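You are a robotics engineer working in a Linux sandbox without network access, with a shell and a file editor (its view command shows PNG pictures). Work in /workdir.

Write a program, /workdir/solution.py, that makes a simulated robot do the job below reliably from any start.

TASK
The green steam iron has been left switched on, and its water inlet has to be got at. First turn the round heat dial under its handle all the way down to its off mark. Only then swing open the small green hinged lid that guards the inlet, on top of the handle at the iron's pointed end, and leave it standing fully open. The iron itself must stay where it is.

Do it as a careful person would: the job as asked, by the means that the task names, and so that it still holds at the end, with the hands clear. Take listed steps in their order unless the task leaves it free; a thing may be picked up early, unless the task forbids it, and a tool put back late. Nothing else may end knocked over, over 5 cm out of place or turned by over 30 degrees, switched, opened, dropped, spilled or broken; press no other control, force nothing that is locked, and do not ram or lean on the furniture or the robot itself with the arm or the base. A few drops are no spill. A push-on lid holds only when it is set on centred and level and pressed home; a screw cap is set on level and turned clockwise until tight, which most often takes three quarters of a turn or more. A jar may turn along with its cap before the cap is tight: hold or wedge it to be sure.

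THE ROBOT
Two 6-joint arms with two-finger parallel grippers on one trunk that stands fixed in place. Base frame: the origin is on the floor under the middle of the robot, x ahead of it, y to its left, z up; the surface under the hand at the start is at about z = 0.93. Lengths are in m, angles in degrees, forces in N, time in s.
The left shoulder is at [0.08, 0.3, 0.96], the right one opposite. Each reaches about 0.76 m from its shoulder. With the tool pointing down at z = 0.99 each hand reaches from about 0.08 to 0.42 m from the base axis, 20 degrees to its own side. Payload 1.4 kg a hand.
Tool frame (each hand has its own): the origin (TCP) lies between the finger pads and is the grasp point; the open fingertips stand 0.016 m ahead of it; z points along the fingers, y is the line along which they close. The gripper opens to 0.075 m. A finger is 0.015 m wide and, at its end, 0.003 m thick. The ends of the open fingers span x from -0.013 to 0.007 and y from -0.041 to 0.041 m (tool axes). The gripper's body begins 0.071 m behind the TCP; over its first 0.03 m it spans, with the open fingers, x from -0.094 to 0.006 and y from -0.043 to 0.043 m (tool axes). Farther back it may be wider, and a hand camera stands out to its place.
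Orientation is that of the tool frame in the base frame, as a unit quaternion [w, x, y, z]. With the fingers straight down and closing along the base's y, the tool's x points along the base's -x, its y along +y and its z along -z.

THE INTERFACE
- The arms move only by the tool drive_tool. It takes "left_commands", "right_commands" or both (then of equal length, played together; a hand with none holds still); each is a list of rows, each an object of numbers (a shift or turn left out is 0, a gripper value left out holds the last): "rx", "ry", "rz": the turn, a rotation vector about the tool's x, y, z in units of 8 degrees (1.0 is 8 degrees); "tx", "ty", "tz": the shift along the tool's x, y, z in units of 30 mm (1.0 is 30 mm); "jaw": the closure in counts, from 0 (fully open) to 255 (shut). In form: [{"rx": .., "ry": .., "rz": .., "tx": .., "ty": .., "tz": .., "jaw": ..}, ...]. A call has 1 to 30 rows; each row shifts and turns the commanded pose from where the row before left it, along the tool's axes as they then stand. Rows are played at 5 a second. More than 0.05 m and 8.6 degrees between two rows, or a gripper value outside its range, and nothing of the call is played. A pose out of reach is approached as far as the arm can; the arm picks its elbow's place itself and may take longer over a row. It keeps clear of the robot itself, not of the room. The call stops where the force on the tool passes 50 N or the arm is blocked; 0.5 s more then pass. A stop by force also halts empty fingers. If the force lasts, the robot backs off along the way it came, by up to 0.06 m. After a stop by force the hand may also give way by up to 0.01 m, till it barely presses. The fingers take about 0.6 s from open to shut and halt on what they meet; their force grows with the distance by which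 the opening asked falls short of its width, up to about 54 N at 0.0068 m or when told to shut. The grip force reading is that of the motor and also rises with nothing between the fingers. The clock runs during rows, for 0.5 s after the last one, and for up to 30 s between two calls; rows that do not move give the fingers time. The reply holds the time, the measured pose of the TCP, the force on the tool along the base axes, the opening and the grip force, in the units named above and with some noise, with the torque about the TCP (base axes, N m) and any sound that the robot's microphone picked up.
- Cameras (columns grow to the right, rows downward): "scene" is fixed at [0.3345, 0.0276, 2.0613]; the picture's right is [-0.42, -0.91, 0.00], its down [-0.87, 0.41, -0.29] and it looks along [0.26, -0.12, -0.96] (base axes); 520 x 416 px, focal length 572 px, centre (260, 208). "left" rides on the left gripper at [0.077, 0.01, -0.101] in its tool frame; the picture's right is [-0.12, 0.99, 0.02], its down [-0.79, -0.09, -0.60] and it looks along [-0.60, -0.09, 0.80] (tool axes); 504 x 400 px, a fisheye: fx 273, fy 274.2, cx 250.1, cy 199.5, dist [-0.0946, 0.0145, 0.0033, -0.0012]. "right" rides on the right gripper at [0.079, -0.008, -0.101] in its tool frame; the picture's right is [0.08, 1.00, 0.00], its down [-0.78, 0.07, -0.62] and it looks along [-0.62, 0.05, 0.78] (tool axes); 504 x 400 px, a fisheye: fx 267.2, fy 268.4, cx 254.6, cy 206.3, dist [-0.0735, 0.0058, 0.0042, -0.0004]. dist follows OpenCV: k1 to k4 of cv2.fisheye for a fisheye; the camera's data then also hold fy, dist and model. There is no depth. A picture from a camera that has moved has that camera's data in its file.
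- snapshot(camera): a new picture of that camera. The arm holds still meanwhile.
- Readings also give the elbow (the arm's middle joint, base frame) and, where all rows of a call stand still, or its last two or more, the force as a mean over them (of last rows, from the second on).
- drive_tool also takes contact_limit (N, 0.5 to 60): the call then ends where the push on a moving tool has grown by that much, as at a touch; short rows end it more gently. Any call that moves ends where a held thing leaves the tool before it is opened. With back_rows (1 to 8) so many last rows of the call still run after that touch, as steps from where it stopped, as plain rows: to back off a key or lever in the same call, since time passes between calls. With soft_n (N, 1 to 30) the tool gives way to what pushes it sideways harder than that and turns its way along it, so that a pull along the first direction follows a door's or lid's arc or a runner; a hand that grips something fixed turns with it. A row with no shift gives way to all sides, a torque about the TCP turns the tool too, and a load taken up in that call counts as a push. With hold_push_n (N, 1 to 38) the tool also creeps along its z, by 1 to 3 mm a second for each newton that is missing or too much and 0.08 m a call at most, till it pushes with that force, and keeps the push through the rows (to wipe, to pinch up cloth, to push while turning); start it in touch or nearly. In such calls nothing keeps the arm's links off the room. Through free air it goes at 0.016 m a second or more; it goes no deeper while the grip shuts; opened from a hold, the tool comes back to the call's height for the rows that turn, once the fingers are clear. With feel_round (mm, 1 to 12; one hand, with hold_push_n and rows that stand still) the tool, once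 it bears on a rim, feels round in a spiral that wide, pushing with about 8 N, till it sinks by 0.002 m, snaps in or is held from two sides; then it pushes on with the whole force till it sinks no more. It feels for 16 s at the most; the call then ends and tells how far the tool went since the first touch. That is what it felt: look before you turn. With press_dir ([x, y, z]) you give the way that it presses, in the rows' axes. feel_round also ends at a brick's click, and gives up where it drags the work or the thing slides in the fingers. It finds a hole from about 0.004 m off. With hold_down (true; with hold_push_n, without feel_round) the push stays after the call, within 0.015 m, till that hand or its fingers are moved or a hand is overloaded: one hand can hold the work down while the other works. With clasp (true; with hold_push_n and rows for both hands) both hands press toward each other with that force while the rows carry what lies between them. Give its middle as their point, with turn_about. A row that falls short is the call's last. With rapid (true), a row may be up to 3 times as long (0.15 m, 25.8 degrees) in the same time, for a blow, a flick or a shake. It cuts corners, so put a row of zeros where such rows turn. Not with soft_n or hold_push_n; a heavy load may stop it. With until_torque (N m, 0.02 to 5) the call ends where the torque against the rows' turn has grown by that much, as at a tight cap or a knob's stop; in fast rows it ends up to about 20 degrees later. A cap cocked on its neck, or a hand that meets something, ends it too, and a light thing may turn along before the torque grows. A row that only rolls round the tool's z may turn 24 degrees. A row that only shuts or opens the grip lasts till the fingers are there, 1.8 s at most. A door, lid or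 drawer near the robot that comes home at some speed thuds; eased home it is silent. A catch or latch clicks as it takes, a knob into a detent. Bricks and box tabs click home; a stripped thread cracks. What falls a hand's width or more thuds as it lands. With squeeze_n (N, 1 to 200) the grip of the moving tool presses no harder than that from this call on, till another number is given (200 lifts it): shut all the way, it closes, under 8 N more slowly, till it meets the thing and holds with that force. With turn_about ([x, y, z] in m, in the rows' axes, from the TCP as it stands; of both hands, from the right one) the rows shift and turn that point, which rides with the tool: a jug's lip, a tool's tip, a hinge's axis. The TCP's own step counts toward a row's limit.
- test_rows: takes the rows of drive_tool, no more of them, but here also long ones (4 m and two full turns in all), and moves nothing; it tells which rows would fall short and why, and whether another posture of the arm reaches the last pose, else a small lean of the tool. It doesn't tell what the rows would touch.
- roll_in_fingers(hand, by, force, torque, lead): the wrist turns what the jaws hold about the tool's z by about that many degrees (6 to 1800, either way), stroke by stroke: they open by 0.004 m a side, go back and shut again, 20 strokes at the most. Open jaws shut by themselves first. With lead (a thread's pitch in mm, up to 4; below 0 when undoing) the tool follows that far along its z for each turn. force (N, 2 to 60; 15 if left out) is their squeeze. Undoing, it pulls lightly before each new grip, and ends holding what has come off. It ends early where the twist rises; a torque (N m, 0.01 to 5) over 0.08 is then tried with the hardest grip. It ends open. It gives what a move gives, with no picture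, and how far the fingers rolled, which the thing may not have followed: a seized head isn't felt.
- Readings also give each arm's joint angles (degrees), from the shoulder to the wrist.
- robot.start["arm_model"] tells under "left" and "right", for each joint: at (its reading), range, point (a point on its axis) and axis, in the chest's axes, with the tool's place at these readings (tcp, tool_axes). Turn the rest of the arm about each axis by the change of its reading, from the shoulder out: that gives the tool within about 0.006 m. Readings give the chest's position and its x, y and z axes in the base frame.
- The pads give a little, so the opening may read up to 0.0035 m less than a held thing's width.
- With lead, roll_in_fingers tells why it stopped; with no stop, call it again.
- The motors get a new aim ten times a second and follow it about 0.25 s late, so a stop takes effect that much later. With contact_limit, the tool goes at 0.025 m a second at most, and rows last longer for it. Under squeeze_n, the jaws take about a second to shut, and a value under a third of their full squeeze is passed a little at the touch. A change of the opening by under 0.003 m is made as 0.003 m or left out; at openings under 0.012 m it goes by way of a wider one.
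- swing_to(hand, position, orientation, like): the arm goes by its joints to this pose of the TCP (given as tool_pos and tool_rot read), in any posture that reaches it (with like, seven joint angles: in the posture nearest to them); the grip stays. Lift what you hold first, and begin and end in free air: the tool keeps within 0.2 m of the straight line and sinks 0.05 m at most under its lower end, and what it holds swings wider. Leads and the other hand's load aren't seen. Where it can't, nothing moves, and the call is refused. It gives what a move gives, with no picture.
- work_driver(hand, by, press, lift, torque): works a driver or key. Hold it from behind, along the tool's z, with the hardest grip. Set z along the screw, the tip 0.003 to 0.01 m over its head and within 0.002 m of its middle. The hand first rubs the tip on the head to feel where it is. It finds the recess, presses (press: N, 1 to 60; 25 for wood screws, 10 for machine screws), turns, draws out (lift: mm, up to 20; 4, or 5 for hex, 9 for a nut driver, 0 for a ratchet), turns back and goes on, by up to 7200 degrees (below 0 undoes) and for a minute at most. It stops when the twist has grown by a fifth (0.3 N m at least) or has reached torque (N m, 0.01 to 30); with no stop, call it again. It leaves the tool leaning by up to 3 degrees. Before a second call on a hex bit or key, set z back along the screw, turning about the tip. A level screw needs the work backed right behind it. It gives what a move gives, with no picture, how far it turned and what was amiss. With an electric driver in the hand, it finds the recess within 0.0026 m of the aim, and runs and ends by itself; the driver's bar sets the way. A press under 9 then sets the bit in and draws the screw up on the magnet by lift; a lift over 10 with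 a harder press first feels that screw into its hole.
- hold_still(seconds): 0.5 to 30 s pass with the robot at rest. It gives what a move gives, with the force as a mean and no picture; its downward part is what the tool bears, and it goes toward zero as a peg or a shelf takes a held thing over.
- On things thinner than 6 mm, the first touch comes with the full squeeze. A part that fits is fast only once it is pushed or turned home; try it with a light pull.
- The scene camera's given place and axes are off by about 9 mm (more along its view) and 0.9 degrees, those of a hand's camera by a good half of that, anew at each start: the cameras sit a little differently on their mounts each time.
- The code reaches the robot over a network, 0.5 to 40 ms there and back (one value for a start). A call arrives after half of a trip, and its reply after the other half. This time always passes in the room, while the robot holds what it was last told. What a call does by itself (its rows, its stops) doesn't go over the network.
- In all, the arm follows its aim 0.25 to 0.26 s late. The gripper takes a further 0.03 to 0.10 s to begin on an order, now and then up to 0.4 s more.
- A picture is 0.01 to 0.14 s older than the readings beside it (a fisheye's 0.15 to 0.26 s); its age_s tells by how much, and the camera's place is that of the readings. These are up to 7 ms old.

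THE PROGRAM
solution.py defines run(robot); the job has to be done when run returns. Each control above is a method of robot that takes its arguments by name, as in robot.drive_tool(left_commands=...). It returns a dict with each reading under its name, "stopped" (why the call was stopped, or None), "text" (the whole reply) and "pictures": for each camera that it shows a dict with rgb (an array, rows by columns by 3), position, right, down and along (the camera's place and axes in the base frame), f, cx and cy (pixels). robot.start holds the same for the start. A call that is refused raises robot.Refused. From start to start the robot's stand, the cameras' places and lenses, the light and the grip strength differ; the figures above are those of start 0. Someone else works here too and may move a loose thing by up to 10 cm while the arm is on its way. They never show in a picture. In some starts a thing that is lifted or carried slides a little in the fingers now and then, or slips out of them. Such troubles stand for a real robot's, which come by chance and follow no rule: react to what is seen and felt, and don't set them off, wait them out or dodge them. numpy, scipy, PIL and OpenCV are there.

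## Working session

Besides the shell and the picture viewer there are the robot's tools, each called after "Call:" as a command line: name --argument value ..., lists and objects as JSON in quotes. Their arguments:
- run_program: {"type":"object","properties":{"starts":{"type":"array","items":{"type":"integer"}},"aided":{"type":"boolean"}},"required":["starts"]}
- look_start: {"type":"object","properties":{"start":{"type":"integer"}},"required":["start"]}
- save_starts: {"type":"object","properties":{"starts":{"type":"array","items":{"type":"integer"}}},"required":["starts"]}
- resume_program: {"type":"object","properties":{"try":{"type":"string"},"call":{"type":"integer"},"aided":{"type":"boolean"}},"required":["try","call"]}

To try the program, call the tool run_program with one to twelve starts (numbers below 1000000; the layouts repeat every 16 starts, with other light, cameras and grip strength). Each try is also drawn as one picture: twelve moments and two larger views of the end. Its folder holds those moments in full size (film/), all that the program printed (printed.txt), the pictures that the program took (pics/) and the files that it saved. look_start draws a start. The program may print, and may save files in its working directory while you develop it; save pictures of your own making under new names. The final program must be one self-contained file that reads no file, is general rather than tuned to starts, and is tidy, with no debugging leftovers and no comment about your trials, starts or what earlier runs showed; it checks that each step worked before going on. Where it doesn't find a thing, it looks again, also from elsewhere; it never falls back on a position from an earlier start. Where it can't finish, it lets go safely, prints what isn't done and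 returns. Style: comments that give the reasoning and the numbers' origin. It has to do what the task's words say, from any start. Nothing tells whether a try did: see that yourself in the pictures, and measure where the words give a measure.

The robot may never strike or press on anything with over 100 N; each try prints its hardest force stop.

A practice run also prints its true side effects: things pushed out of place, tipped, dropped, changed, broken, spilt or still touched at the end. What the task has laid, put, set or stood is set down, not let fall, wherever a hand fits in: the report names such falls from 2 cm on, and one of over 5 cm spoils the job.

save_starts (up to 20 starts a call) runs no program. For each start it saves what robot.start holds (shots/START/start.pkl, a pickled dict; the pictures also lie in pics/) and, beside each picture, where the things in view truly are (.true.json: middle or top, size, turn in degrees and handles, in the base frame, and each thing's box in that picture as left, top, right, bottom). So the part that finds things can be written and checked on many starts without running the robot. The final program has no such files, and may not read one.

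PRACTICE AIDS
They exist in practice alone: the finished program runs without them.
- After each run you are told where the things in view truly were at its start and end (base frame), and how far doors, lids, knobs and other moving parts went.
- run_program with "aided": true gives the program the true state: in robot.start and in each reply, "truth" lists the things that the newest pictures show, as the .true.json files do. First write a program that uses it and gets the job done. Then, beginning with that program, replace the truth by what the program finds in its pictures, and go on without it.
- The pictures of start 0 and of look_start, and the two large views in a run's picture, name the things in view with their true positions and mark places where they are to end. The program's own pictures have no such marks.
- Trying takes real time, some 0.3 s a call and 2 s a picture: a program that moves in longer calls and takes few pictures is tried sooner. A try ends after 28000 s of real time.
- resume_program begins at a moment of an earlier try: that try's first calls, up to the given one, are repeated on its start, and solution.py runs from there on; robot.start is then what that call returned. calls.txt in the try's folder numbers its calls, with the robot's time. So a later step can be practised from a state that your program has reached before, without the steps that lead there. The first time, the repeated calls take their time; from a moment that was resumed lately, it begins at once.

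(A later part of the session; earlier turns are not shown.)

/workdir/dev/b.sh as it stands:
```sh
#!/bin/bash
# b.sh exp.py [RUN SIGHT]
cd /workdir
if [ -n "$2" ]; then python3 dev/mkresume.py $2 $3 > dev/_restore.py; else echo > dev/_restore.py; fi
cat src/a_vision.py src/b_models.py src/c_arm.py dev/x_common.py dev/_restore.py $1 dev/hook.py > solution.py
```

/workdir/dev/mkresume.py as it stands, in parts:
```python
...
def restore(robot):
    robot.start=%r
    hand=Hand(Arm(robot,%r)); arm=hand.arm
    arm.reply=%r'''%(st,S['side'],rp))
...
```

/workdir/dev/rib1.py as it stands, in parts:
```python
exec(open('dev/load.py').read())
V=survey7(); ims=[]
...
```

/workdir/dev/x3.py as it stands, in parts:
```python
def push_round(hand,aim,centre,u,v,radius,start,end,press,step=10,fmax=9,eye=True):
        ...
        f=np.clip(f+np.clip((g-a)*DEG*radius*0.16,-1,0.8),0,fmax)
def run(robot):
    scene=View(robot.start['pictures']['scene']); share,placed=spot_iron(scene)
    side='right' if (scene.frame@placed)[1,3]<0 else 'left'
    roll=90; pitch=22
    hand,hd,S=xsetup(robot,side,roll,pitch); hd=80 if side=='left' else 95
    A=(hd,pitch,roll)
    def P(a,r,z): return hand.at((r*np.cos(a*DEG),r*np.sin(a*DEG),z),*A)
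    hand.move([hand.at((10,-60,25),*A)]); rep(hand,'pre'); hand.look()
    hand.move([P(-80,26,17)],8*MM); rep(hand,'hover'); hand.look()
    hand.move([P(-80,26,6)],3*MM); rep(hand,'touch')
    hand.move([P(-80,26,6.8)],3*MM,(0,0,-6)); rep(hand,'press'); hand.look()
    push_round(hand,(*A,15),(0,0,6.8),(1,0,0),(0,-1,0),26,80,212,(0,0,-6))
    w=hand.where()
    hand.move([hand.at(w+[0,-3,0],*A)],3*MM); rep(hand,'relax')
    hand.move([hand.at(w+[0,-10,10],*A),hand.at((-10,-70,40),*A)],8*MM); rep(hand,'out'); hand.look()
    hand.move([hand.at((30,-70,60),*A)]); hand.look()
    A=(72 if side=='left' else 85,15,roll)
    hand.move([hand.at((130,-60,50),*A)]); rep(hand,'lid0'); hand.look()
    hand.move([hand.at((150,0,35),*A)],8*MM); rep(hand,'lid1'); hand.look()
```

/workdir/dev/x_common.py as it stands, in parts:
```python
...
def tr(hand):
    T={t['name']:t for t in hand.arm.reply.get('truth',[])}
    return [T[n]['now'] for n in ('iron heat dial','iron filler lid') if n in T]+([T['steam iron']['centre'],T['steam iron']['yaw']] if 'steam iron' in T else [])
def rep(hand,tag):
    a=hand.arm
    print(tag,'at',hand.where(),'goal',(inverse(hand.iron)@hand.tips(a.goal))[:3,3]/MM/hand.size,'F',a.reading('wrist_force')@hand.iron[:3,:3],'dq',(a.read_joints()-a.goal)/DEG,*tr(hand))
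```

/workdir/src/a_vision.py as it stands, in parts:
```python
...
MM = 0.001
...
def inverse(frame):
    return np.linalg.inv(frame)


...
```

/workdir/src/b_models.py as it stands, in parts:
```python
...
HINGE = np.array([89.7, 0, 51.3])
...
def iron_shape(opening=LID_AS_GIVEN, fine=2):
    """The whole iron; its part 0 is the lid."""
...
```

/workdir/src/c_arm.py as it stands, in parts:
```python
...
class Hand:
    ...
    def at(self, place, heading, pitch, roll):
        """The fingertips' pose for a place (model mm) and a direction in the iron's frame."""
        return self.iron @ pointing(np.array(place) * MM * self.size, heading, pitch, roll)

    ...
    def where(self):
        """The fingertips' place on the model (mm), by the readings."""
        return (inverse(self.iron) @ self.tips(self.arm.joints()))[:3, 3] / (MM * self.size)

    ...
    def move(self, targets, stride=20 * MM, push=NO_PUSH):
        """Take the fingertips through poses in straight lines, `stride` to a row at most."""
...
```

Call:
run_program --starts '[12,4,7]' --aided true

```text
start 12: the program ran to its end; ended at 73 s after 78 calls; force stops 0; side effects: the hand isn't clear of iron lid; picture: runs/008_start12/film.png
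truly, at the start (base frame, m): iron heat dial middle [0.66, 0.024, 0.904], turned to 90.0 degrees (shut 0.0, open 270.0); iron filler lid middle [0.661, -0.076, 0.946], turned to 15.0 degrees (shut 0.0, open 85.0); mobile phone middle [0.452, 0.593, 0.849], turned -31.0 degrees; steam iron middle [0.66, 0.007, 0.905], turned -90.0 degrees; iron spray button middle [0.661, -0.039, 0.957], slid to -0.0 (shut 0.0, open 0.004); iron steam button middle [0.661, -0.012, 0.962], slid to -0.0 (shut 0.0, open 0.004); flap pocket middle [0.812, -0.327, 0.849], its own corners [[0.712, -0.164, 0.846], [0.622, -0.304, 0.846], [0.874, -0.481, 0.848], [0.978, -0.319, 0.849]], 100% lying open; iron cord middle [0.828, 0.341, 0.858]; lining piece middle [0.821, 0.415, 0.846], its own corners [[0.667, 0.522, 0.846], [0.688, 0.294, 0.845], [0.964, 0.317, 0.848], [0.945, 0.54, 0.845]], 96% lying open
truly, at the end (base frame, m): iron heat dial middle [0.661, 0.023, 0.904], turned to 0.1 degrees (shut 0.0, open 270.0); iron filler lid middle [0.661, -0.076, 0.945], turned to 14.8 degrees (shut 0.0, open 85.0); iron spray button middle [0.661, -0.039, 0.957], slid to -0.0 (shut 0.0, open 0.004); iron steam button middle [0.661, -0.012, 0.962], slid to -0.0 (shut 0.0, open 0.004); steam iron middle [0.661, 0.007, 0.905], turned -90.0 degrees; flap pocket middle [0.812, -0.327, 0.849], its own corners [[0.712, -0.164, 0.846], [0.622, -0.304, 0.846], [0.874, -0.481, 0.848], [0.978, -0.319, 0.849]], 100% lying open; batik panel middle [0.86, -0.334, 0.846], its own corners [[0.705, -0.199, 0.846], [0.689, -0.461, 0.846], [1.022, -0.466, 0.846], [1.034, -0.211, 0.846]], 100% lying open
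truly, parts that move: iron heat dial turns from 0 (shut) to 270 (open) degrees: 90 at the start, -0 to 90 on the way, 0.1 at the end; iron filler lid turns from 0 (shut) to 85 (open) degrees: 15 at the start, 14.8 to 15 on the way, 14.8 at the end; iron spray button slides from 0 (shut) to 4 (open) mm: -0 at the start, -0 to -0 on the way, -0 at the end; iron steam button slides from 0 (shut) to 4 (open) mm: -0 at the start, -0 to -0 on the way, -0 at the end; handwheel turns from 0 (shut) to 360 (open) degrees: 0 at the start, 0 to 0 on the way, 0 at the end
0.0 14.9 [0.66, 0.007, 0.905] -90.0
  [s23 c53 0.60] [-30.2   7.    8.3] step [-0.1 -0.2 -0. ] -0.1
f 3.6 goal 203 read 193 31.0 eye 193 31.0 [-30.1   7.1   8.2] F [ -7.4 -11.4   8.7] -0.0 14.9 [0.66, 0.007, 0.905] -90.0
  [s24 c55 0.62] [-30.2   6.9   8.3] step [-0.   0.2  0.3] 0.0
f 4.3 goal 203 read 193 31.0 eye 193 31.0 [-30.2   7.    8.3] F [-2.7 -4.7  8.7] -0.0 14.8 [0.66, 0.007, 0.905] -90.0
  [s25 c57 0.60] [-30.2   6.9   8.3] step [-0.1  0.   0.2] 0.1
f 5.0 goal 203 read 193 31.1 eye 193 31.0 [-30.2   7.    8.3] F [-3.6 -5.7  7.3] -0.0 14.8 [0.66, 0.007, 0.905] -90.0
  [s26 c59 0.60] [-30.2   6.9   8.3] step [-0.1  0.   0.2] -0.1
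f 5.8 goal 203 read 193 31.2 eye 193 31.0 [-30.2   7.    8.2] F [-4.1 -7.9  7.1] -0.0 14.8 [0.66, 0.007, 0.905] -90.0
  [s27 c61 0.60] [-30.2   6.8   8.3] step [0.  0.2 0.2] 0.1
f 6.5 goal 203 read 193 31.0 eye 193 31.0 [-30.2   6.9   8.2] F [-5.8 -8.5  6.3] -0.0 14.8 [0.66, 0.007, 0.905] -90.0
  [s28 c63 0.61] [-30.2   6.8   8.4] step [-0.1 -0.1 -0.2] -0.1
f 7.2 goal 203 read 193 31.0 eye 193 31.0 [-30.2   7.    8.1] F [ -7.7 -12.8   6.8] -0.0 14.8 [0.66, 0.007, 0.905] -90.0
  [s29 c65 0.63] [-30.2   6.7   8.4] step [-0.1  0.3 -0.1] 0.1
f 7.9 goal 203 read 193 31.1 eye 193 31.0 [-30.2   6.9   8.2] F [ -6.7 -11.9   6.8] -0.0 14.8 [0.66, 0.007, 0.905] -90.0
  [s30 c67 0.64] [-30.2   6.7   8.5] step [-0.  -0.1 -0.2] -0.1
f 8.7 goal 203 read 193 30.9 eye 193 30.9 [-30.2   6.8   8.3] F [ -7.8 -13.    8.1] -0.0 14.8 [0.66, 0.007, 0.905] -90.0
  [s31 c69 0.63] [-30.2   6.7   8.4] step [-0.1 -0.2  0.1] 0.1
f 9.0 goal 203 read 192 31.1 eye 193 31.0 [-30.2   6.8   8.2] F [-6.1 -9.6  8.3] -0.0 14.8 [0.661, 0.007, 0.905] -90.0
relax at [-31.1   5.9   9. ] goal [-30.2   3.8   8.2] F [ 3.2  5.9 -0.6] dq [-0.1  0.3 -0.  -1.1  0.2 -0.3] 0.0 14.8 [0.661, 0.007, 0.905] -90.0
out at [-10.8 -70.4  36.3] goal [-10. -70.  40.] F [ 3.1  4.4 -1.4] dq [-0.1  0.2  0.2 -0.1 -0.1 -0. ] 0.1 14.8 [0.661, 0.007, 0.905] -90.0
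  [s32 c72 0.78] [-11.4 -70.8  35.7] step [-0.4  0.5  0.6] 0.9
  [s33 c74 0.74] [ 28.4 -70.5  59.5] step [ 0.1 -0.3 -0.8] -0.1
lid0 at [130.6 -59.8  52.9] goal [130. -60.  50.] F [-3.7 -2.9  1.2] dq [ 0.1 -0.1 -0.3  0.1  0.2 -0. ] 0.1 14.8 [0.661, 0.007, 0.905] -90.0
  [s34 c76 0.86] [131.6 -59.4  50.3] step [-0.5  0.6  2.5] -0.3
lid1 at [150.6  -0.5  38.3] goal [150.  -0.  35.] F [-6.1 -6.5  0.7] dq [ 0.1 -0.2  0.  -0.1  0.2  0. ] 0.1 14.8 [0.661, 0.007, 0.905] -90.0
  [s35 c78 0.80] [155.4  -3.9  38.2] step [-4.1  2.   0.5] 0.6

start 4: the program ran to its end; ended at 58 s after 58 calls; force stops 0; side effects: the hand isn't clear of iron lid; picture: runs/008_start4/film.png
truly, at the start (base frame, m): iron heat dial middle [0.652, 0.044, 0.879], turned to 90.0 degrees (shut 0.0, open 270.0); iron filler lid middle [0.656, -0.053, 0.92], turned to 15.0 degrees (shut 0.0, open 85.0); measuring jug middle [0.497, -0.381, 0.89], turned 75.0 degrees; mobile phone middle [0.418, 0.604, 0.825], turned -59.0 degrees; steam iron middle [0.653, 0.028, 0.88], turned -88.0 degrees; iron cord middle [0.778, 0.29, 0.856]; iron steam button middle [0.653, 0.009, 0.936], slid to -0.0 (shut 0.0, open 0.004); iron spray button middle [0.654, -0.017, 0.931], slid to -0.0 (shut 0.0, open 0.004); lining piece middle [0.797, 0.43, 0.822], its own corners [[0.645, 0.53, 0.822], [0.672, 0.308, 0.822], [0.94, 0.339, 0.824], [0.915, 0.555, 0.822]], 96% lying open
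truly, at the end (base frame, m): iron heat dial middle [0.652, 0.044, 0.879], turned to 43.3 degrees (shut 0.0, open 270.0); iron filler lid middle [0.656, -0.053, 0.919], turned to 14.9 degrees (shut 0.0, open 85.0); iron spray button middle [0.654, -0.017, 0.931], slid to -0.0 (shut 0.0, open 0.004); iron steam button middle [0.654, 0.009, 0.936], slid to -0.0 (shut 0.0, open 0.004); steam iron middle [0.653, 0.028, 0.88], turned -88.0 degrees; measuring jug middle [0.497, -0.381, 0.89], turned 75.0 degrees; flap pocket middle [0.81, -0.293, 0.826], its own corners [[0.708, -0.137, 0.822], [0.624, -0.276, 0.822], [0.874, -0.441, 0.824], [0.971, -0.281, 0.826]], 100% lying open; batik panel middle [0.857, -0.299, 0.822], its own corners [[0.702, -0.171, 0.822], [0.694, -0.427, 0.822], [1.018, -0.422, 0.822], [1.022, -0.174, 0.822]], 100% lying open; iron cord middle [0.775, 0.3, 0.856]
truly, parts that move: iron heat dial turns from 0 (shut) to 270 (open) degrees: 90 at the start, 43.3 to 90 on the way, 43.3 at the end; iron filler lid turns from 0 (shut) to 85 (open) degrees: 15 at the start, 14.9 to 15 on the way, 14.9 at the end; iron steam button slides from 0 (shut) to 4 (open) mm: -0 at the start, -0 to -0 on the way, -0 at the end; iron spray button slides from 0 (shut) to 4 (open) mm: -0 at the start, -0 to -0 on the way, -0 at the end; handwheel turns from 0 (shut) to 360 (open) degrees: 0 at the start, 0 to 0 on the way, 0 at the end; stitch length dial turns from 0 (shut) to 120 (open) degrees: 60 at the start, 60 to 60 on the way, 60 at the end
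6.    9.3] F [4.7 3.3 4. ] 89.8 14.9 [0.653, 0.028, 0.88] -88.0
  [s13 c33 0.71] [ -2.1 -25.5   9.3] step [ 0.2 -0.   0.1] -0.1
f 2.8 goal 97 read 94 25.7 eye 95 25.7 [ -2.2 -25.6   9.2] F [4.  2.  4.6] 89.7 14.9 [0.653, 0.028, 0.88] -88.0
  [s14 c35 0.71] [ -4.  -24.9   9.4] step [-0.3  0.1 -0. ] 0.1
f 3.0 goal 105 read 100 25.4 eye 99 25.4 [ -4.1 -25.1   9.2] F [5.2 2.7 4.1] 89.7 14.9 [0.653, 0.028, 0.88] -88.0
  [s15 c37 0.72] [ -4.1 -25.    9.3] step [-0.2  0.1 -0.1] 0.1
f 3.4 goal 109 read 100 25.4 eye 99 25.4 [ -4.1 -25.1   9.3] F [5.3 1.7 4.4] 89.5 14.9 [0.653, 0.028, 0.88] -88.0
  [s16 c39 0.72] [ -4.  -24.5   9.3] step [ 0.1 -0.2 -0.1] -0.1
f 4.1 goal 109 read 99 25.2 eye 100 25.0 [ -4.1 -24.6   9.3] F [ 3.7 -0.2  4.7] 89.3 14.9 [0.653, 0.028, 0.88] -88.0
  [s17 c41 0.72] [ -4.  -24.2   9.3] step [-0.1 -0.   0. ] 0.1
f 4.8 goal 110 read 100 24.8 eye 100 24.7 [ -4.2 -24.3   9.1] F [ 5.2 -0.5  4.9] 89.3 14.9 [0.653, 0.028, 0.88] -88.0
  [s18 c43 0.70] [ -4.1 -24.2   9.3] step [-0.2  0.3 -0.1] 0.0
f 5.5 goal 110 read 100 24.4 eye 100 24.6 [ -4.2 -24.3   9.3] F [ 5.6 -0.8  5. ] 89.1 14.9 [0.653, 0.028, 0.88] -88.0
  [s19 c45 0.71] [ -4.3 -24.1   9.3] step [-0.1  0.1 -0.1] -0.0
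f 6.2 goal 110 read 100 24.4 eye 100 24.6 [ -4.3 -24.2   9.2] F [ 4.3 -4.2  5.9] 88.6 14.9 [0.653, 0.028, 0.88] -88.0
  [s20 c47 0.64] [-15.3 -20.9   9.3] step [-5.   1.3 -0.2] 1.2
f 6.9 goal 110 read 137 28.5 eye 127 25.9 [-15.5 -20.8   9. ] F [ 4.5 -1.2  6. ] 51.5 14.9 [0.653, 0.028, 0.88] -88.0
  [s21 c49 0.67] [-49.1 -11.7   1.5] step [ 6.3 -3.7 -0.6] -2.5
f 5.9 goal 137 read 161 44.7 eye 166 50.4 [-48.9 -12.4   1.9] F [-1.7 -6.   6.5] 43.3 14.9 [0.653, 0.028, 0.88] -88.0
relax at [-48.2 -15.3   0.8] goal [-48.9 -15.4   1.9] F [ 2.3  4.5 -0.7] dq [ 0.1  0.3 -0.1 -0.4  0.2 -0. ] 43.3 14.9 [0.653, 0.028, 0.88] -88.0
out at [ -9.7 -71.2  35.6] goal [-10. -70.  40.] F [ 1.6  3.1 -2.2] dq [ 0.   0.2  0.4 -0.4 -0.3 -0.1] 43.3 14.9 [0.653, 0.028, 0.88] -88.0
  [s22 c52 0.76] [-13.2 -72.   37.7] step [ 1.9  0.6 -2. ] 0.9
  [s23 c54 0.80] [ 29.3 -73.2  59.3] step [-0.2 -0.3  0.2] -0.0
lid0 at [129.  -62.1  50. ] goal [130. -60.  50.] F [-4.9 -4.2  2.2] dq [ 0.1 -0.4  0.8 -0.3  0.1 -0.1] 43.3 14.9 [0.653, 0.028, 0.88] -88.0
  [s24 c56 0.89] [130.2 -63.   46.7] step [-1.2  0.2  2.3] -0.1
lid1 at [149.3  -1.   37.1] goal [150.  -0.  35.] F [-6. -7.  2.] dq [-0.  -0.7  1.1 -0.6 -0.1  0.1] 43.3 14.9 [0.653, 0.028, 0.88] -88.0
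  [s25 c58 0.81] [154.3  -3.1  35.1] step [-4.4  1.2  1.9] 0.2

start 7: the program ran to its end; ended at 78 s after 80 calls; force stops 0; side effects: the hand isn't clear of iron lid; picture: runs/008_start7/film.png
truly, at the start (base frame, m): iron heat dial middle [0.202, -0.835, 1.012], turned to 90.0 degrees (shut 0.0, open 270.0); iron filler lid middle [0.092, -0.841, 1.058], turned to 15.0 degrees (shut 0.0, open 85.0)
truly, at the end (base frame, m): iron heat dial middle [0.192, -0.846, 1.012], turned to 0.0 degrees (shut 0.0, open 270.0); iron filler lid middle [0.082, -0.854, 1.058], turned to 14.8 degrees (shut 0.0, open 85.0); iron spray button middle [0.123, -0.851, 1.07], slid to -0.0 (shut 0.0, open 0.005); iron steam button middle [0.153, -0.849, 1.076], slid to -0.0 (shut 0.0, open 0.005); steam iron middle [0.174, -0.847, 1.012], turned -175.0 degrees; flap pocket middle [-0.178, -1.021, 0.951], its own corners [[-0.003, -0.902, 0.948], [-0.162, -0.81, 0.948], [-0.344, -1.097, 0.95], [-0.16, -1.203, 0.951]], 100% lying open; batik panel middle [-0.183, -1.074, 0.948], its own corners [[-0.041, -0.896, 0.947], [-0.332, -0.892, 0.948], [-0.319, -1.26, 0.948], [-0.038, -1.259, 0.948]], 100% lying open; measuring jug middle [-0.284, -0.657, 1.024], turned -54.0 degrees
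truly, parts that move: iron heat dial turns from 0 (shut) to 270 (open) degrees: 90 at the start, -0 to 90 on the way, 0 at the end; iron filler lid turns from 0 (shut) to 85 (open) degrees: 15 at the start, 14.8 to 15 on the way, 14.8 at the end; iron steam button slides from 0 (shut) to 5 (open) mm: -0 at the start, -0 to -0 on the way, -0 at the end; iron spray button slides from 0 (shut) to 5 (open) mm: -0 at the start, -0 to -0 on the way, -0 at the end
4.9 [0.183, -0.836, 1.012] -177.0
  [s24 c55 0.81] [-22.6   5.6   7.4] step [-0.1 -0.   0.1] -0.0
f 3.4 goal 203 read 193 23.3 eye 193 23.2 [-22.6   5.4   7.5] F [ -1.7 -13.    7.7] -0.0 14.8 [0.183, -0.836, 1.012] -177.0
  [s25 c57 0.81] [-22.6   5.6   7.4] step [-0.1  0.1  0.2] 0.1
f 4.1 goal 203 read 193 23.3 eye 193 23.3 [-22.6   5.4   7.5] F [ -0.1 -12.4   7.9] -0.0 14.8 [0.183, -0.836, 1.012] -177.0
  [s26 c59 0.80] [-22.5   5.6   7.4] step [-0.   0.1 -0. ] 0.1
f 4.8 goal 203 read 194 23.2 eye 193 23.2 [-22.5   5.4   7.5] F [ -1.7 -14.    9.6] -0.0 14.8 [0.183, -0.836, 1.012] -177.0
  [s27 c61 0.80] [-22.5   5.6   7.4] step [0.3 0.  0. ] -0.1
f 5.5 goal 203 read 194 22.9 eye 194 23.2 [-22.5   5.5   7.5] F [ -2.5 -16.5   8.3] -0.0 14.8 [0.183, -0.836, 1.012] -177.0
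  [s28 c63 0.84] [-22.1   5.7   7.4] step [-0.1  0.   0.2] -0.1
f 6.3 goal 204 read 194 22.9 eye 194 22.8 [-22.2   5.5   7.4] F [ -2.  -12.8   8.4] -0.0 14.8 [0.183, -0.836, 1.012] -177.0
  [s29 c65 0.85] [-21.5   5.7   7.4] step [0.  0.1 0.1] 0.1
f 7.0 goal 204 read 195 22.2 eye 195 22.2 [-21.5   5.6   7.5] F [ -2.4 -13.7  10.1] -0.0 14.8 [0.183, -0.836, 1.012] -177.0
  [s30 c67 0.85] [-20.4   5.9   7.4] step [-0.3  0.2 -0.2] -0.1
f 7.6 goal 205 read 196 21.5 eye 196 21.2 [-20.4   5.7   7.5] F [ -2.  -15.2  10.3] -0.0 14.8 [0.184, -0.836, 1.012] -177.0
  [s31 c69 0.84] [-18.8   6.    7.3] step [0.1 0.3 0. ] -0.1
f 8.3 goal 206 read 198 19.8 eye 197 19.7 [-18.8   5.9   7.5] F [ -1.7 -17.5   8.6] -0.0 14.8 [0.184, -0.836, 1.012] -177.0
  [s32 c71 0.43] [ 3.2 15.3  6.1] f 8.9 goal 207 read 284 20.7 eye 284 20.7 [ 5.1 20.   7.9] F [-2.1 -8.4  5.4] -0.0 14.8 [0.176, -0.845, 1.012] -177.0
relax at [ 6.5 17.9  6.3] goal [ 5.1 17.   7.9] F [-0.1 -7.2  0.1] dq [-0.   0.2  0.2 -0.5  0.3  0.5] 0.0 14.8 [0.174, -0.847, 1.012] -175.0
out at [ -8.6 -70.   39.1] goal [-10. -70.  40.] F [ 0.4  2.8 -0.6] dq [-0.2  0.  -0.3  0.7 -0.   0.1] 0.0 14.8 [0.174, -0.847, 1.012] -175.0
  [s33 c74 0.81] [-15.9 -75.5  42.1] step [ 4.3  5.7 -2.9] 2.1
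  [s34 c76 0.80] [ 29.4 -69.6  58. ] step [ 1.5 -0.3  1. ] -0.2
lid0 at [131.6 -59.1  47.9] goal [130. -60.  50.] F [-0.6 -0.1  1.6] dq [-0.1  0.3 -0.3  0.6  0.2  0.2] 0.0 14.8 [0.174, -0.847, 1.012] -175.0
  [s35 c78 0.82] [130.8 -59.6  45.8] step [ 0.4 -0.8  1.4] 0.2
lid1 at [150.2  -0.2  32.2] goal [150.  -0.  35.] F [-1.6 -4.4 -0.7] dq [ 0.1  0.1  0.3 -0.3  0.4 -0.1] 0.0 14.8 [0.174, -0.847, 1.012] -175.0
  [s36 c80 0.81] [149.   -0.6  30.4] step [ 1.1 -0.   1.7] 0.0
```

```bash
cd /workdir && for s in 12 4 7; do echo == $s; grep -v "^  \[s.*step" runs/008_start$s/printed.txt | sed 's/\[0\.[0-9]*, -\?0\.[0-9]*, [01]\.[0-9]*\] -[0-9.]*$//' | head -30 | cut -c1-170; done
```

```text
== 12
share 0.849422185300687 hd 66.28871006652798
miss 7.201312691129996e-07
fingers True [ 0.5  3.9 -4.4]
  [s1 c8 0.81] [ -27.9 -200.2  105.4]   calib size 0.950 off [-0.   0.2  0.3  1.8 -0.4  0.4] iron [670.1  11.1 902.7] hd -89.9 tilt [0.  0.1] misfit [0.4]
  [s2 c10 0.79] [  63.3 -118.7  133.5]   calib size 0.901 off [-0.   0.5  0.3  1.7 -0.9  0.5] iron [652.1  12.7 906.4] hd -90.2 tilt [0.2 0.2] misfit [1.2 1.6]
  [s3 c12 0.85] [ -37.  -140.1  118.4]   calib size 0.922 off [ 0.   0.4  0.1  2.1 -1.   0.5] iron [657.1  11.9 904.2] hd -90.3 tilt [0.2 0.1] misfit [2.  1.9 1.3]
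  [s4 c14 0.77] [ 28.  -93.2  71. ]   calib size 0.903 off [-0.   0.3 -0.2  2.6 -2.   0.4] iron [648.3   8.7 906.8] hd -91.1 tilt [ 0.5 -0.1] misfit [2.1 1.7 2.6 1.6]
pre at [  9.2 -59.9  25.8] goal [ 10. -60.  25.] F [-3.4 -3.3  0.1] dq [-0.1 -0.1  0.1  0.  -0.  -0.1] 90.0 15.0 
hover at [  5.2 -25.7  19.9] goal [  4.5 -25.6  17. ] F [-3.9 -4.7  0.6] dq [ 0.  -0.3 -0.1  0.3 -0.2  0. ] 90.0 15.0 
touch at [  5.  -25.8   7.6] goal [  4.5 -25.6   6. ] F [-0.3 -1.2  2.7] dq [ 0.  -0.2 -0.1  0.3 -0.1  0. ] 90.0 15.0 
press at [  7.2 -25.4   8.2] goal [  4.5 -25.6   6.8] F [ 0.6 -1.7  4.9] dq [ 0.   0.1  0.3 -0.2 -0.7 -0.1] 90.0 14.9 
f 0.0 goal 89 read 80 25.8 eye 79 26.1 [  4.9 -25.6   8.1] F [3.9 2.3 5.4] 90.0 14.9 
f 0.7 goal 89 read 80 26.2 eye 79 26.0 [  5.  -25.5   8.1] F [3.  2.4 4.4] 89.9 14.9 
f 1.5 goal 89 read 81 25.8 eye 80 26.0 [  4.6 -25.6   8. ] F [ 0.3 -1.6  5.6] 89.7 14.9 
f 2.1 goal 90 read 83 25.9 eye 81 25.9 [  3.9 -25.6   8.1] F [3.  0.1 5.4] 89.6 14.9 
f 2.7 goal 91 read 92 25.2 eye 92 25.2 [ -0.9 -25.2   8.1] F [3.  1.3 4.5] 89.3 14.9 
f 2.7 goal 102 read 100 25.2 eye 100 25.2 [ -4.3 -24.8   8. ] F [5.6 1.6 5. ] 87.7 14.9 
f 2.8 goal 110 read 101 25.1 eye 100 25.2 [ -4.4 -24.8   8. ] F [4.6 1.  3.6] 87.4 14.9 
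f 3.6 goal 110 read 100 25.3 eye 100 25.1 [ -4.3 -24.7   8. ] F [ 2.7 -2.8  5.1] 87.3 14.9 
f 4.3 goal 110 read 103 24.9 eye 102 25.2 [ -5.2 -24.6   8.1] F [ 5.5 -1.2  5.2] 85.5 14.9 
f 4.9 goal 112 read 141 30.0 eye 137 29.2 [-21.3 -20.1   8.2] F [5.8 3.7 4.4] 51.0 14.9 
f 3.9 goal 147 read 158 31.2 eye 163 33.0 [-31.6  -9.7   7.9] F [-2.1 -6.7  6.7] 36.1 14.9 
f 2.9 goal 173 read 177 31.1 eye 177 31.8 [-31.7  -1.5   7.7] F [-3.8 -7.9  7.8] 22.2 14.9 
f 2.6 goal 187 read 188 29.5 eye 189 31.2 [-30.7   5.1   8.1] F [-3.1 -4.9  6.1] 5.1 14.9 
f 2.4 goal 199 read 193 29.5 eye 193 31.0 [-30.1   7.2   8.1] F [-3.2 -8.7  7.9] -0.0 14.9 
f 2.8 goal 203 read 194 30.6 eye 193 31.0 [-30.2   7.1   8.1] F [ -6.3 -12.7   8.2] -0.0 14.9 
f 3.6 goal 203 read 193 31.0 eye 193 31.0 [-30.1   7.1   8.2] F [ -7.4 -11.4   8.7] -0.0 14.9 
f 4.3 goal 203 read 193 31.0 eye 193 31.0 [-30.2   7.    8.3] F [-2.7 -4.7  8.7] -0.0 14.8 
f 5.0 goal 203 read 193 31.1 eye 193 31.0 [-30.2   7.    8.3] F [-3.6 -5.7  7.3] -0.0 14.8 
f 5.8 goal 203 read 193 31.2 eye 193 31.0 [-30.2   7.    8.2] F [-4.1 -7.9  7.1] -0.0 14.8 
== 4
share 0.9053719801425935 hd 66.69840575049273
miss 4.1568910813063946e-07
fingers True [-9.2 -0.2  2.1]
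  [s1 c8 0.79] [ -12.1 -203.3  117.7]   calib size 0.950 off [-0.  -0.2 -0.3 -2.2  0.3 -0. ] iron [688.8  34.9 868.8] hd -89.9 tilt [-0.  -0.1] misfit [0.5]
  [s2 c10 0.77] [  65.  -125.9  128.1]   calib size 0.885 off [-0.   0.2 -0.4 -2.7  0.7  0.5] iron [669.   40.8 877.5] hd -89.1 tilt [0.1 0. ] misfit [1.1 1.1]
  [s3 c12 0.84] [ -39.2 -141.8  120.3]   calib size 0.908 off [ 0.   0.1 -0.4 -2.8  0.5  0.8] iron [675.7  38.8 874.6] hd -88.7 tilt [ 0.2 -0.1] misfit [1.9 2.1 2.2]
  [s4 c14 0.77] [ 27.1 -97.3  68.3]   calib size 0.895 off [-0.  -0.1 -0.5 -2.4 -0.4  0.6] iron [669.2  34.6 877.6] hd -89.2 tilt [ 0.4 -0.4] misfit [2.1 2.3 2.7 1.9]
pre at [ 11.1 -62.8  25.8] goal [ 10. -60.  25.] F [-3.7 -4.1  1.6] dq [ 0.2 -0.4  0.8 -0.6 -0.1 -0.2] 90.0 15.0 
hover at [  5.6 -27.1  17.5] goal [  4.5 -25.6  17. ] F [-4.5 -7.7  1.4] dq [ 0.1 -0.3  0.2  0.3 -0.1 -0. ] 90.0 15.0 
touch at [  6.  -25.3  10.9] goal [  4.5 -25.6   6. ] F [-0.6 -2.7  2.7] dq [ 0.  -0.4  0.1 -0.4 -0.1 -0.1] 90.0 15.0 
press at [  7.6 -24.3  12.5] goal [  4.5 -25.6   6.8] F [-0.5 -0.1  6.2] dq [ 0.1 -0.1 -0.4  0.7 -0.4 -0.3] 90.0 15.0 
f 0.0 goal 86 read 76 25.1 eye 76 24.9 [  6.  -24.1   9.2] F [2.9 4.6 3.4] 90.0 14.9 
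f 0.7 goal 86 read 79 25.1 eye 77 25.1 [  5.7 -24.4   9.3] F [3.7 4.2 4.9] 90.0 14.9 
f 1.4 goal 87 read 79 25.0 eye 78 25.5 [  5.2 -24.9   9.2] F [4.2 4.9 3.8] 90.0 14.9 
f 2.0 goal 88 read 83 25.8 eye 82 25.9 [  3.6 -25.6   9.3] F [4.7 2.2 5.9] 89.9 14.9 
f 2.4 goal 92 read 86 26.0 eye 87 26.0 [  1.5 -26.    9.3] F [4.7 3.3 4. ] 89.8 14.9 
f 2.8 goal 97 read 94 25.7 eye 95 25.7 [ -2.2 -25.6   9.2] F [4.  2.  4.6] 89.7 14.9 
f 3.0 goal 105 read 100 25.4 eye 99 25.4 [ -4.1 -25.1   9.2] F [5.2 2.7 4.1] 89.7 14.9 
f 3.4 goal 109 read 100 25.4 eye 99 25.4 [ -4.1 -25.1   9.3] F [5.3 1.7 4.4] 89.5 14.9 
f 4.1 goal 109 read 99 25.2 eye 100 25.0 [ -4.1 -24.6   9.3] F [ 3.7 -0.2  4.7] 89.3 14.9 
f 4.8 goal 110 read 100 24.8 eye 100 24.7 [ -4.2 -24.3   9.1] F [ 5.2 -0.5  4.9] 89.3 14.9 
f 5.5 goal 110 read 100 24.4 eye 100 24.6 [ -4.2 -24.3   9.3] F [ 5.6 -0.8  5. ] 89.1 14.9 
f 6.2 goal 110 read 100 24.4 eye 100 24.6 [ -4.3 -24.2   9.2] F [ 4.3 -4.2  5.9] 88.6 14.9 
f 6.9 goal 110 read 137 28.5 eye 127 25.9 [-15.5 -20.8   9. ] F [ 4.5 -1.2  6. ] 51.5 14.9 
f 5.9 goal 137 read 161 44.7 eye 166 50.4 [-48.9 -12.4   1.9] F [-1.7 -6.   6.5] 43.3 14.9 
relax at [-48.2 -15.3   0.8] goal [-48.9 -15.4   1.9] F [ 2.3  4.5 -0.7] dq [ 0.1  0.3 -0.1 -0.4  0.2 -0. ] 43.3 14.9 
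out at [ -9.7 -71.2  35.6] goal [-10. -70.  40.] F [ 1.6  3.1 -2.2] dq [ 0.   0.2  0.4 -0.4 -0.3 -0.1] 43.3 14.9 
lid0 at [129.  -62.1  50. ] goal [130. -60.  50.] F [-4.9 -4.2  2.2] dq [ 0.1 -0.4  0.8 -0.3  0.1 -0.1] 43.3 14.9 
lid1 at [149.3  -1.   37.1] goal [150.  -0.  35.] F [-6. -7.  2.] dq [-0.  -0.7  1.1 -0.6 -0.1  0.1] 43.3 14.9 
== 7
share 0.8924988420345844 hd 103.91325999873334
miss 0.0528108957606897
fingers True [-1.1 -3.4 -4.6]
  [s1 c8 0.79] [ -22.9 -171.   233. ]   calib size 0.947 off [ 0.   0.2  0.4  2.5  0.5 -2. ] iron [ 197.7 -818.4 1022.6] hd -177.5 tilt [-0.1  0.1] misfit [0.4]
  [s2 c10 0.80] [ -57.3 -133.2  133.6]   calib size 0.990 off [-0.   0.3  0.4  2.2  0.2 -2.5] iron [ 201.4 -834.1 1012.7] hd -176.9 tilt [-0.1  0.1] misfit [0.6 0.3]
  [s3 c12 0.82] [  38.9 -141.4  117.7]   calib size 0.987 off [ 0.  -0.1  0.9  2.4  0.2 -3.1] iron [ 199.2 -831.5 1013.2] hd -176.3 tilt [0.3 0. ] misfit [0.8 1.  1.1]
  [s4 c14 0.82] [ -29.  -101.3   69. ]   calib size 0.993 off [ 0.  -0.1  0.8  2.3  0.2 -3.1] iron [ 198.7 -833.7 1012.3] hd -176.3 tilt [0.3 0.1] misfit [0.8 0.8 1.4 1. 
pre at [ 11.8 -61.   23.8] goal [ 10. -60.  25.] F [0.4 0.5 3.2] dq [-0.2 -0.2  0.4 -0.2  0.   0.3] 90.0 15.0 
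hover at [  5.2 -26.8  14.2] goal [  4.5 -25.6  17. ] F [-0.5 -4.  -0.4] dq [ 0.  -0.   0.2  0.3  0.2  0.2] 90.0 15.0 
touch at [  5.  -26.    7.4] goal [  4.5 -25.6   6. ] F [-0.8  0.2  3. ] dq [-0.  -0.2  0.4 -0.6  0.1  0.1] 90.0 15.0 
press at [  6.4 -25.4   8.8] goal [  4.5 -25.6   6.8] F [-0.5  0.5  5.9] dq [-0.2 -0.1  0.5 -0.4  0.1 -0.3] 90.0 14.9 
f 0.0 goal 90 read 84 26.6 eye 80 26.7 [  4.6 -26.3   7.8] F [ 0.6 -3.8  4.9] 90.0 14.9 
f 0.7 goal 90 read 82 26.1 eye 81 25.9 [  4.1 -25.6   7.7] F [ 1.7 -1.5  6.4] 90.0 14.9 
f 1.4 goal 91 read 84 25.9 eye 83 25.6 [  3.1 -25.4   7.7] F [ 3.2 -1.6  6. ] 89.8 14.9 
f 1.9 goal 93 read 84 25.5 eye 84 25.6 [  2.6 -25.5   7.7] F [1.9 0.4 5.8] 89.8 14.9 
f 2.6 goal 94 read 91 26.0 eye 91 25.8 [ -0.5 -25.8   7.6] F [2.1 1.  6.7] 89.4 14.9 
f 2.8 goal 101 read 100 26.0 eye 99 26.3 [ -4.1 -26.    7.6] F [ 3.2 -3.9  5.6] 89.3 14.9 
f 3.0 goal 109 read 109 26.0 eye 107 26.2 [ -7.5 -25.1   7.6] F [ 3.2 -6.9  5.2] 82.0 14.9 
f 3.1 goal 117 read 121 26.2 eye 123 26.6 [-14.5 -22.3   7.5] F [ 2.6 -5.3  5. ] 69.2 14.9 
f 2.7 goal 133 read 134 25.9 eye 135 26.4 [-18.7 -18.7   7.6] F [ 2.5 -3.8  6.2] 58.7 14.9 
f 2.5 goal 145 read 143 25.8 eye 143 26.1 [-20.8 -15.8   7.6] F [ 2.2 -5.2  6.5] 51.8 14.9 
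f 2.7 goal 153 read 156 24.8 eye 156 25.3 [-23.  -10.5   7.6] F [ 1.2 -5.9  5.4] 40.8 14.9 
f 2.5 goal 166 read 167 23.3 eye 167 24.7 [-24.1  -5.4   7.5] F [ 0.4 -5.5  6.1] 28.8 14.9 
f 2.4 goal 177 read 179 23.2 eye 178 24.3 [-24.3  -0.7   7.6] F [-0.2 -6.3  5.5] 16.5 14.9 
f 2.3 goal 188 read 193 23.2 eye 193 23.3 [-22.7   5.2   7.5] F [-0.2 -5.6  4.9] 0.2 14.9 
f 2.0 goal 203 read 195 23.3 eye 193 23.3 [-22.6   5.4   7.5] F [  0.5 -11.4   8.2] -0.0 14.9 
f 2.6 goal 203 read 194 23.3 eye 193 23.3 [-22.7   5.4   7.5] F [  0.8 -15.1   7.9] -0.0 14.9 
f 3.4 goal 203 read 193 23.3 eye 193 23.2 [-22.6   5.4   7.5] F [ -1.7 -13.    7.7] -0.0 14.8 
f 4.1 goal 203 read 193 23.3 eye 193 23.3 [-22.6   5.4   7.5] F [ -0.1 -12.4   7.9] -0.0 14.8 
f 4.8 goal 203 read 194 23.2 eye 193 23.2 [-22.5   5.4   7.5] F [ -1.7 -14.    9.6] -0.0 14.8 
```

```bash
cd /workdir && cat > dev/fits.py <<'E'
import sys,cv2,numpy as np
# fits.py ncols scale run:n ...
nc,k=int(sys.argv[1]),float(sys.argv[2]); ims=[]
for a in sys.argv[3:]:
    r,ns=a.split(':')
    for n in ns.split(','):
        im=cv2.imread('runs/%s/fit%02d.jpg'%(r,int(n)))[:,130:880]; im=cv2.resize(cv2.rotate(im,cv2.ROTATE_90_CLOCKWISE),None,fx=k,fy=k,interpolation=cv2.INTER_AREA)
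        cv2.putText(im,r+':'+n,(5,20),0,.6,(0,255,255),2); ims.append(im)
while len(ims)%nc: ims.append(ims[0]*0)
cv2.imwrite('m0.png',np.vstack([np.hstack(ims[i:i+nc]) for i in range(0,len(ims),nc)]))
E
python3 dev/fits.py 3 0.75 008_start4:19,25 008_start12:23,34 008_start7:24,36; grep -h TEXT runs/008*/printed.txt | head
```

```text
(no output)
```

View /workdir/m0.png

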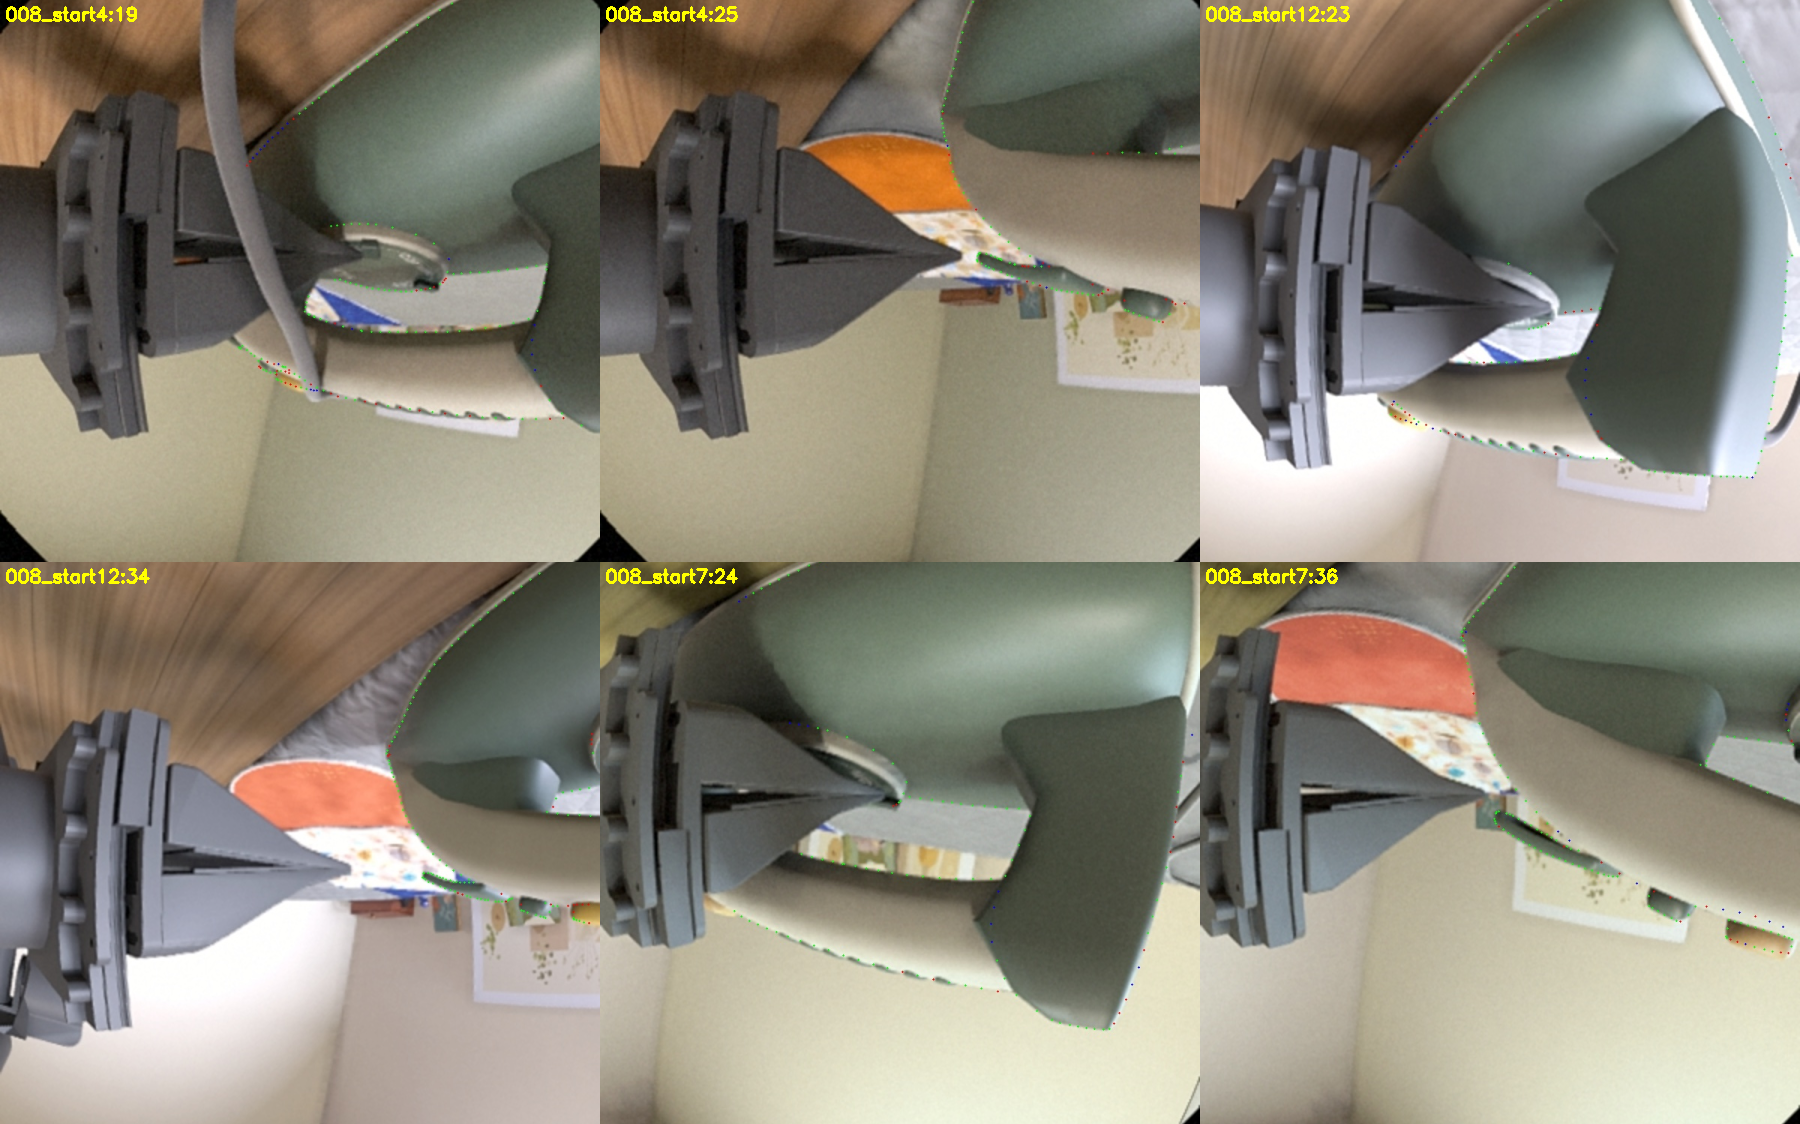

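```bash
cd /workdir && sed -i 's/ROTATE_90_CLOCKWISE/ROTATE_90_COUNTERCLOCKWISE/' dev/fits.py && python3 - <<'E'
s=open('dev/x3.py').read(); s=s[:s.index('def run(')]
open('dev/x4.py','w').write(s+'''def run(robot):
    hand,hd=restore(robot); roll=90; side=hand.arm.side
    A=(72 if side=='left' else 85,15,roll)
    hand.look()
    for p in ((146,-3,28),(138,-3,29.5),(132,-3,35)):
        hand.move([hand.at(p,*A)],3*MM); rep(hand,'in'); hand.look()
    real=hand.look
    def look():
        hand.shape=iron_shape(tr(hand)[1]); return real()
    hand.look=look
    push_round(hand,(*A,8),HINGE+(6,-2,0),(1,0,0),(0,0,1),34,-25,56,(0,0,0),fmax=4)
    w=hand.where()
    hand.move([hand.at(w+[3,0,0],*A)],3*MM); rep(hand,'relax')
    hand.move([hand.at(w+[20,0,-3],*A)],5*MM); rep(hand,'off'); hand.look()
    for p in ((140,-50,70),(120,-90,70),(100,-120,110)):
        hand.move([hand.at(p,*A)]); rep(hand,'out'); hand.look()
    hand.arm.reply=robot.hold_still(seconds=30); rep(hand,'wait')
''')
exec(open('dev/load.py').read())
for r,n in (('008_start12',23),('008_start7',24),('008_start12',35)):
    S=[o for a,k,o in pickle.load(open('runs/%s/log.pkl'%r,'rb'))['log'] if a=='sight' and k==n][0]; print(r,n,'camera at',inverse(S['placed'])[:3,3]/MM)
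E
dev/b.sh dev/x4.py runs/008_start12 35
```

```text
008_start12 23 camera at [-141.19  -97.45   67.62]
008_start7 24 camera at [-101.54 -119.13   53.1 ]
008_start12 35 camera at [ 24.29 -93.35  77.68]resume at call 78
```

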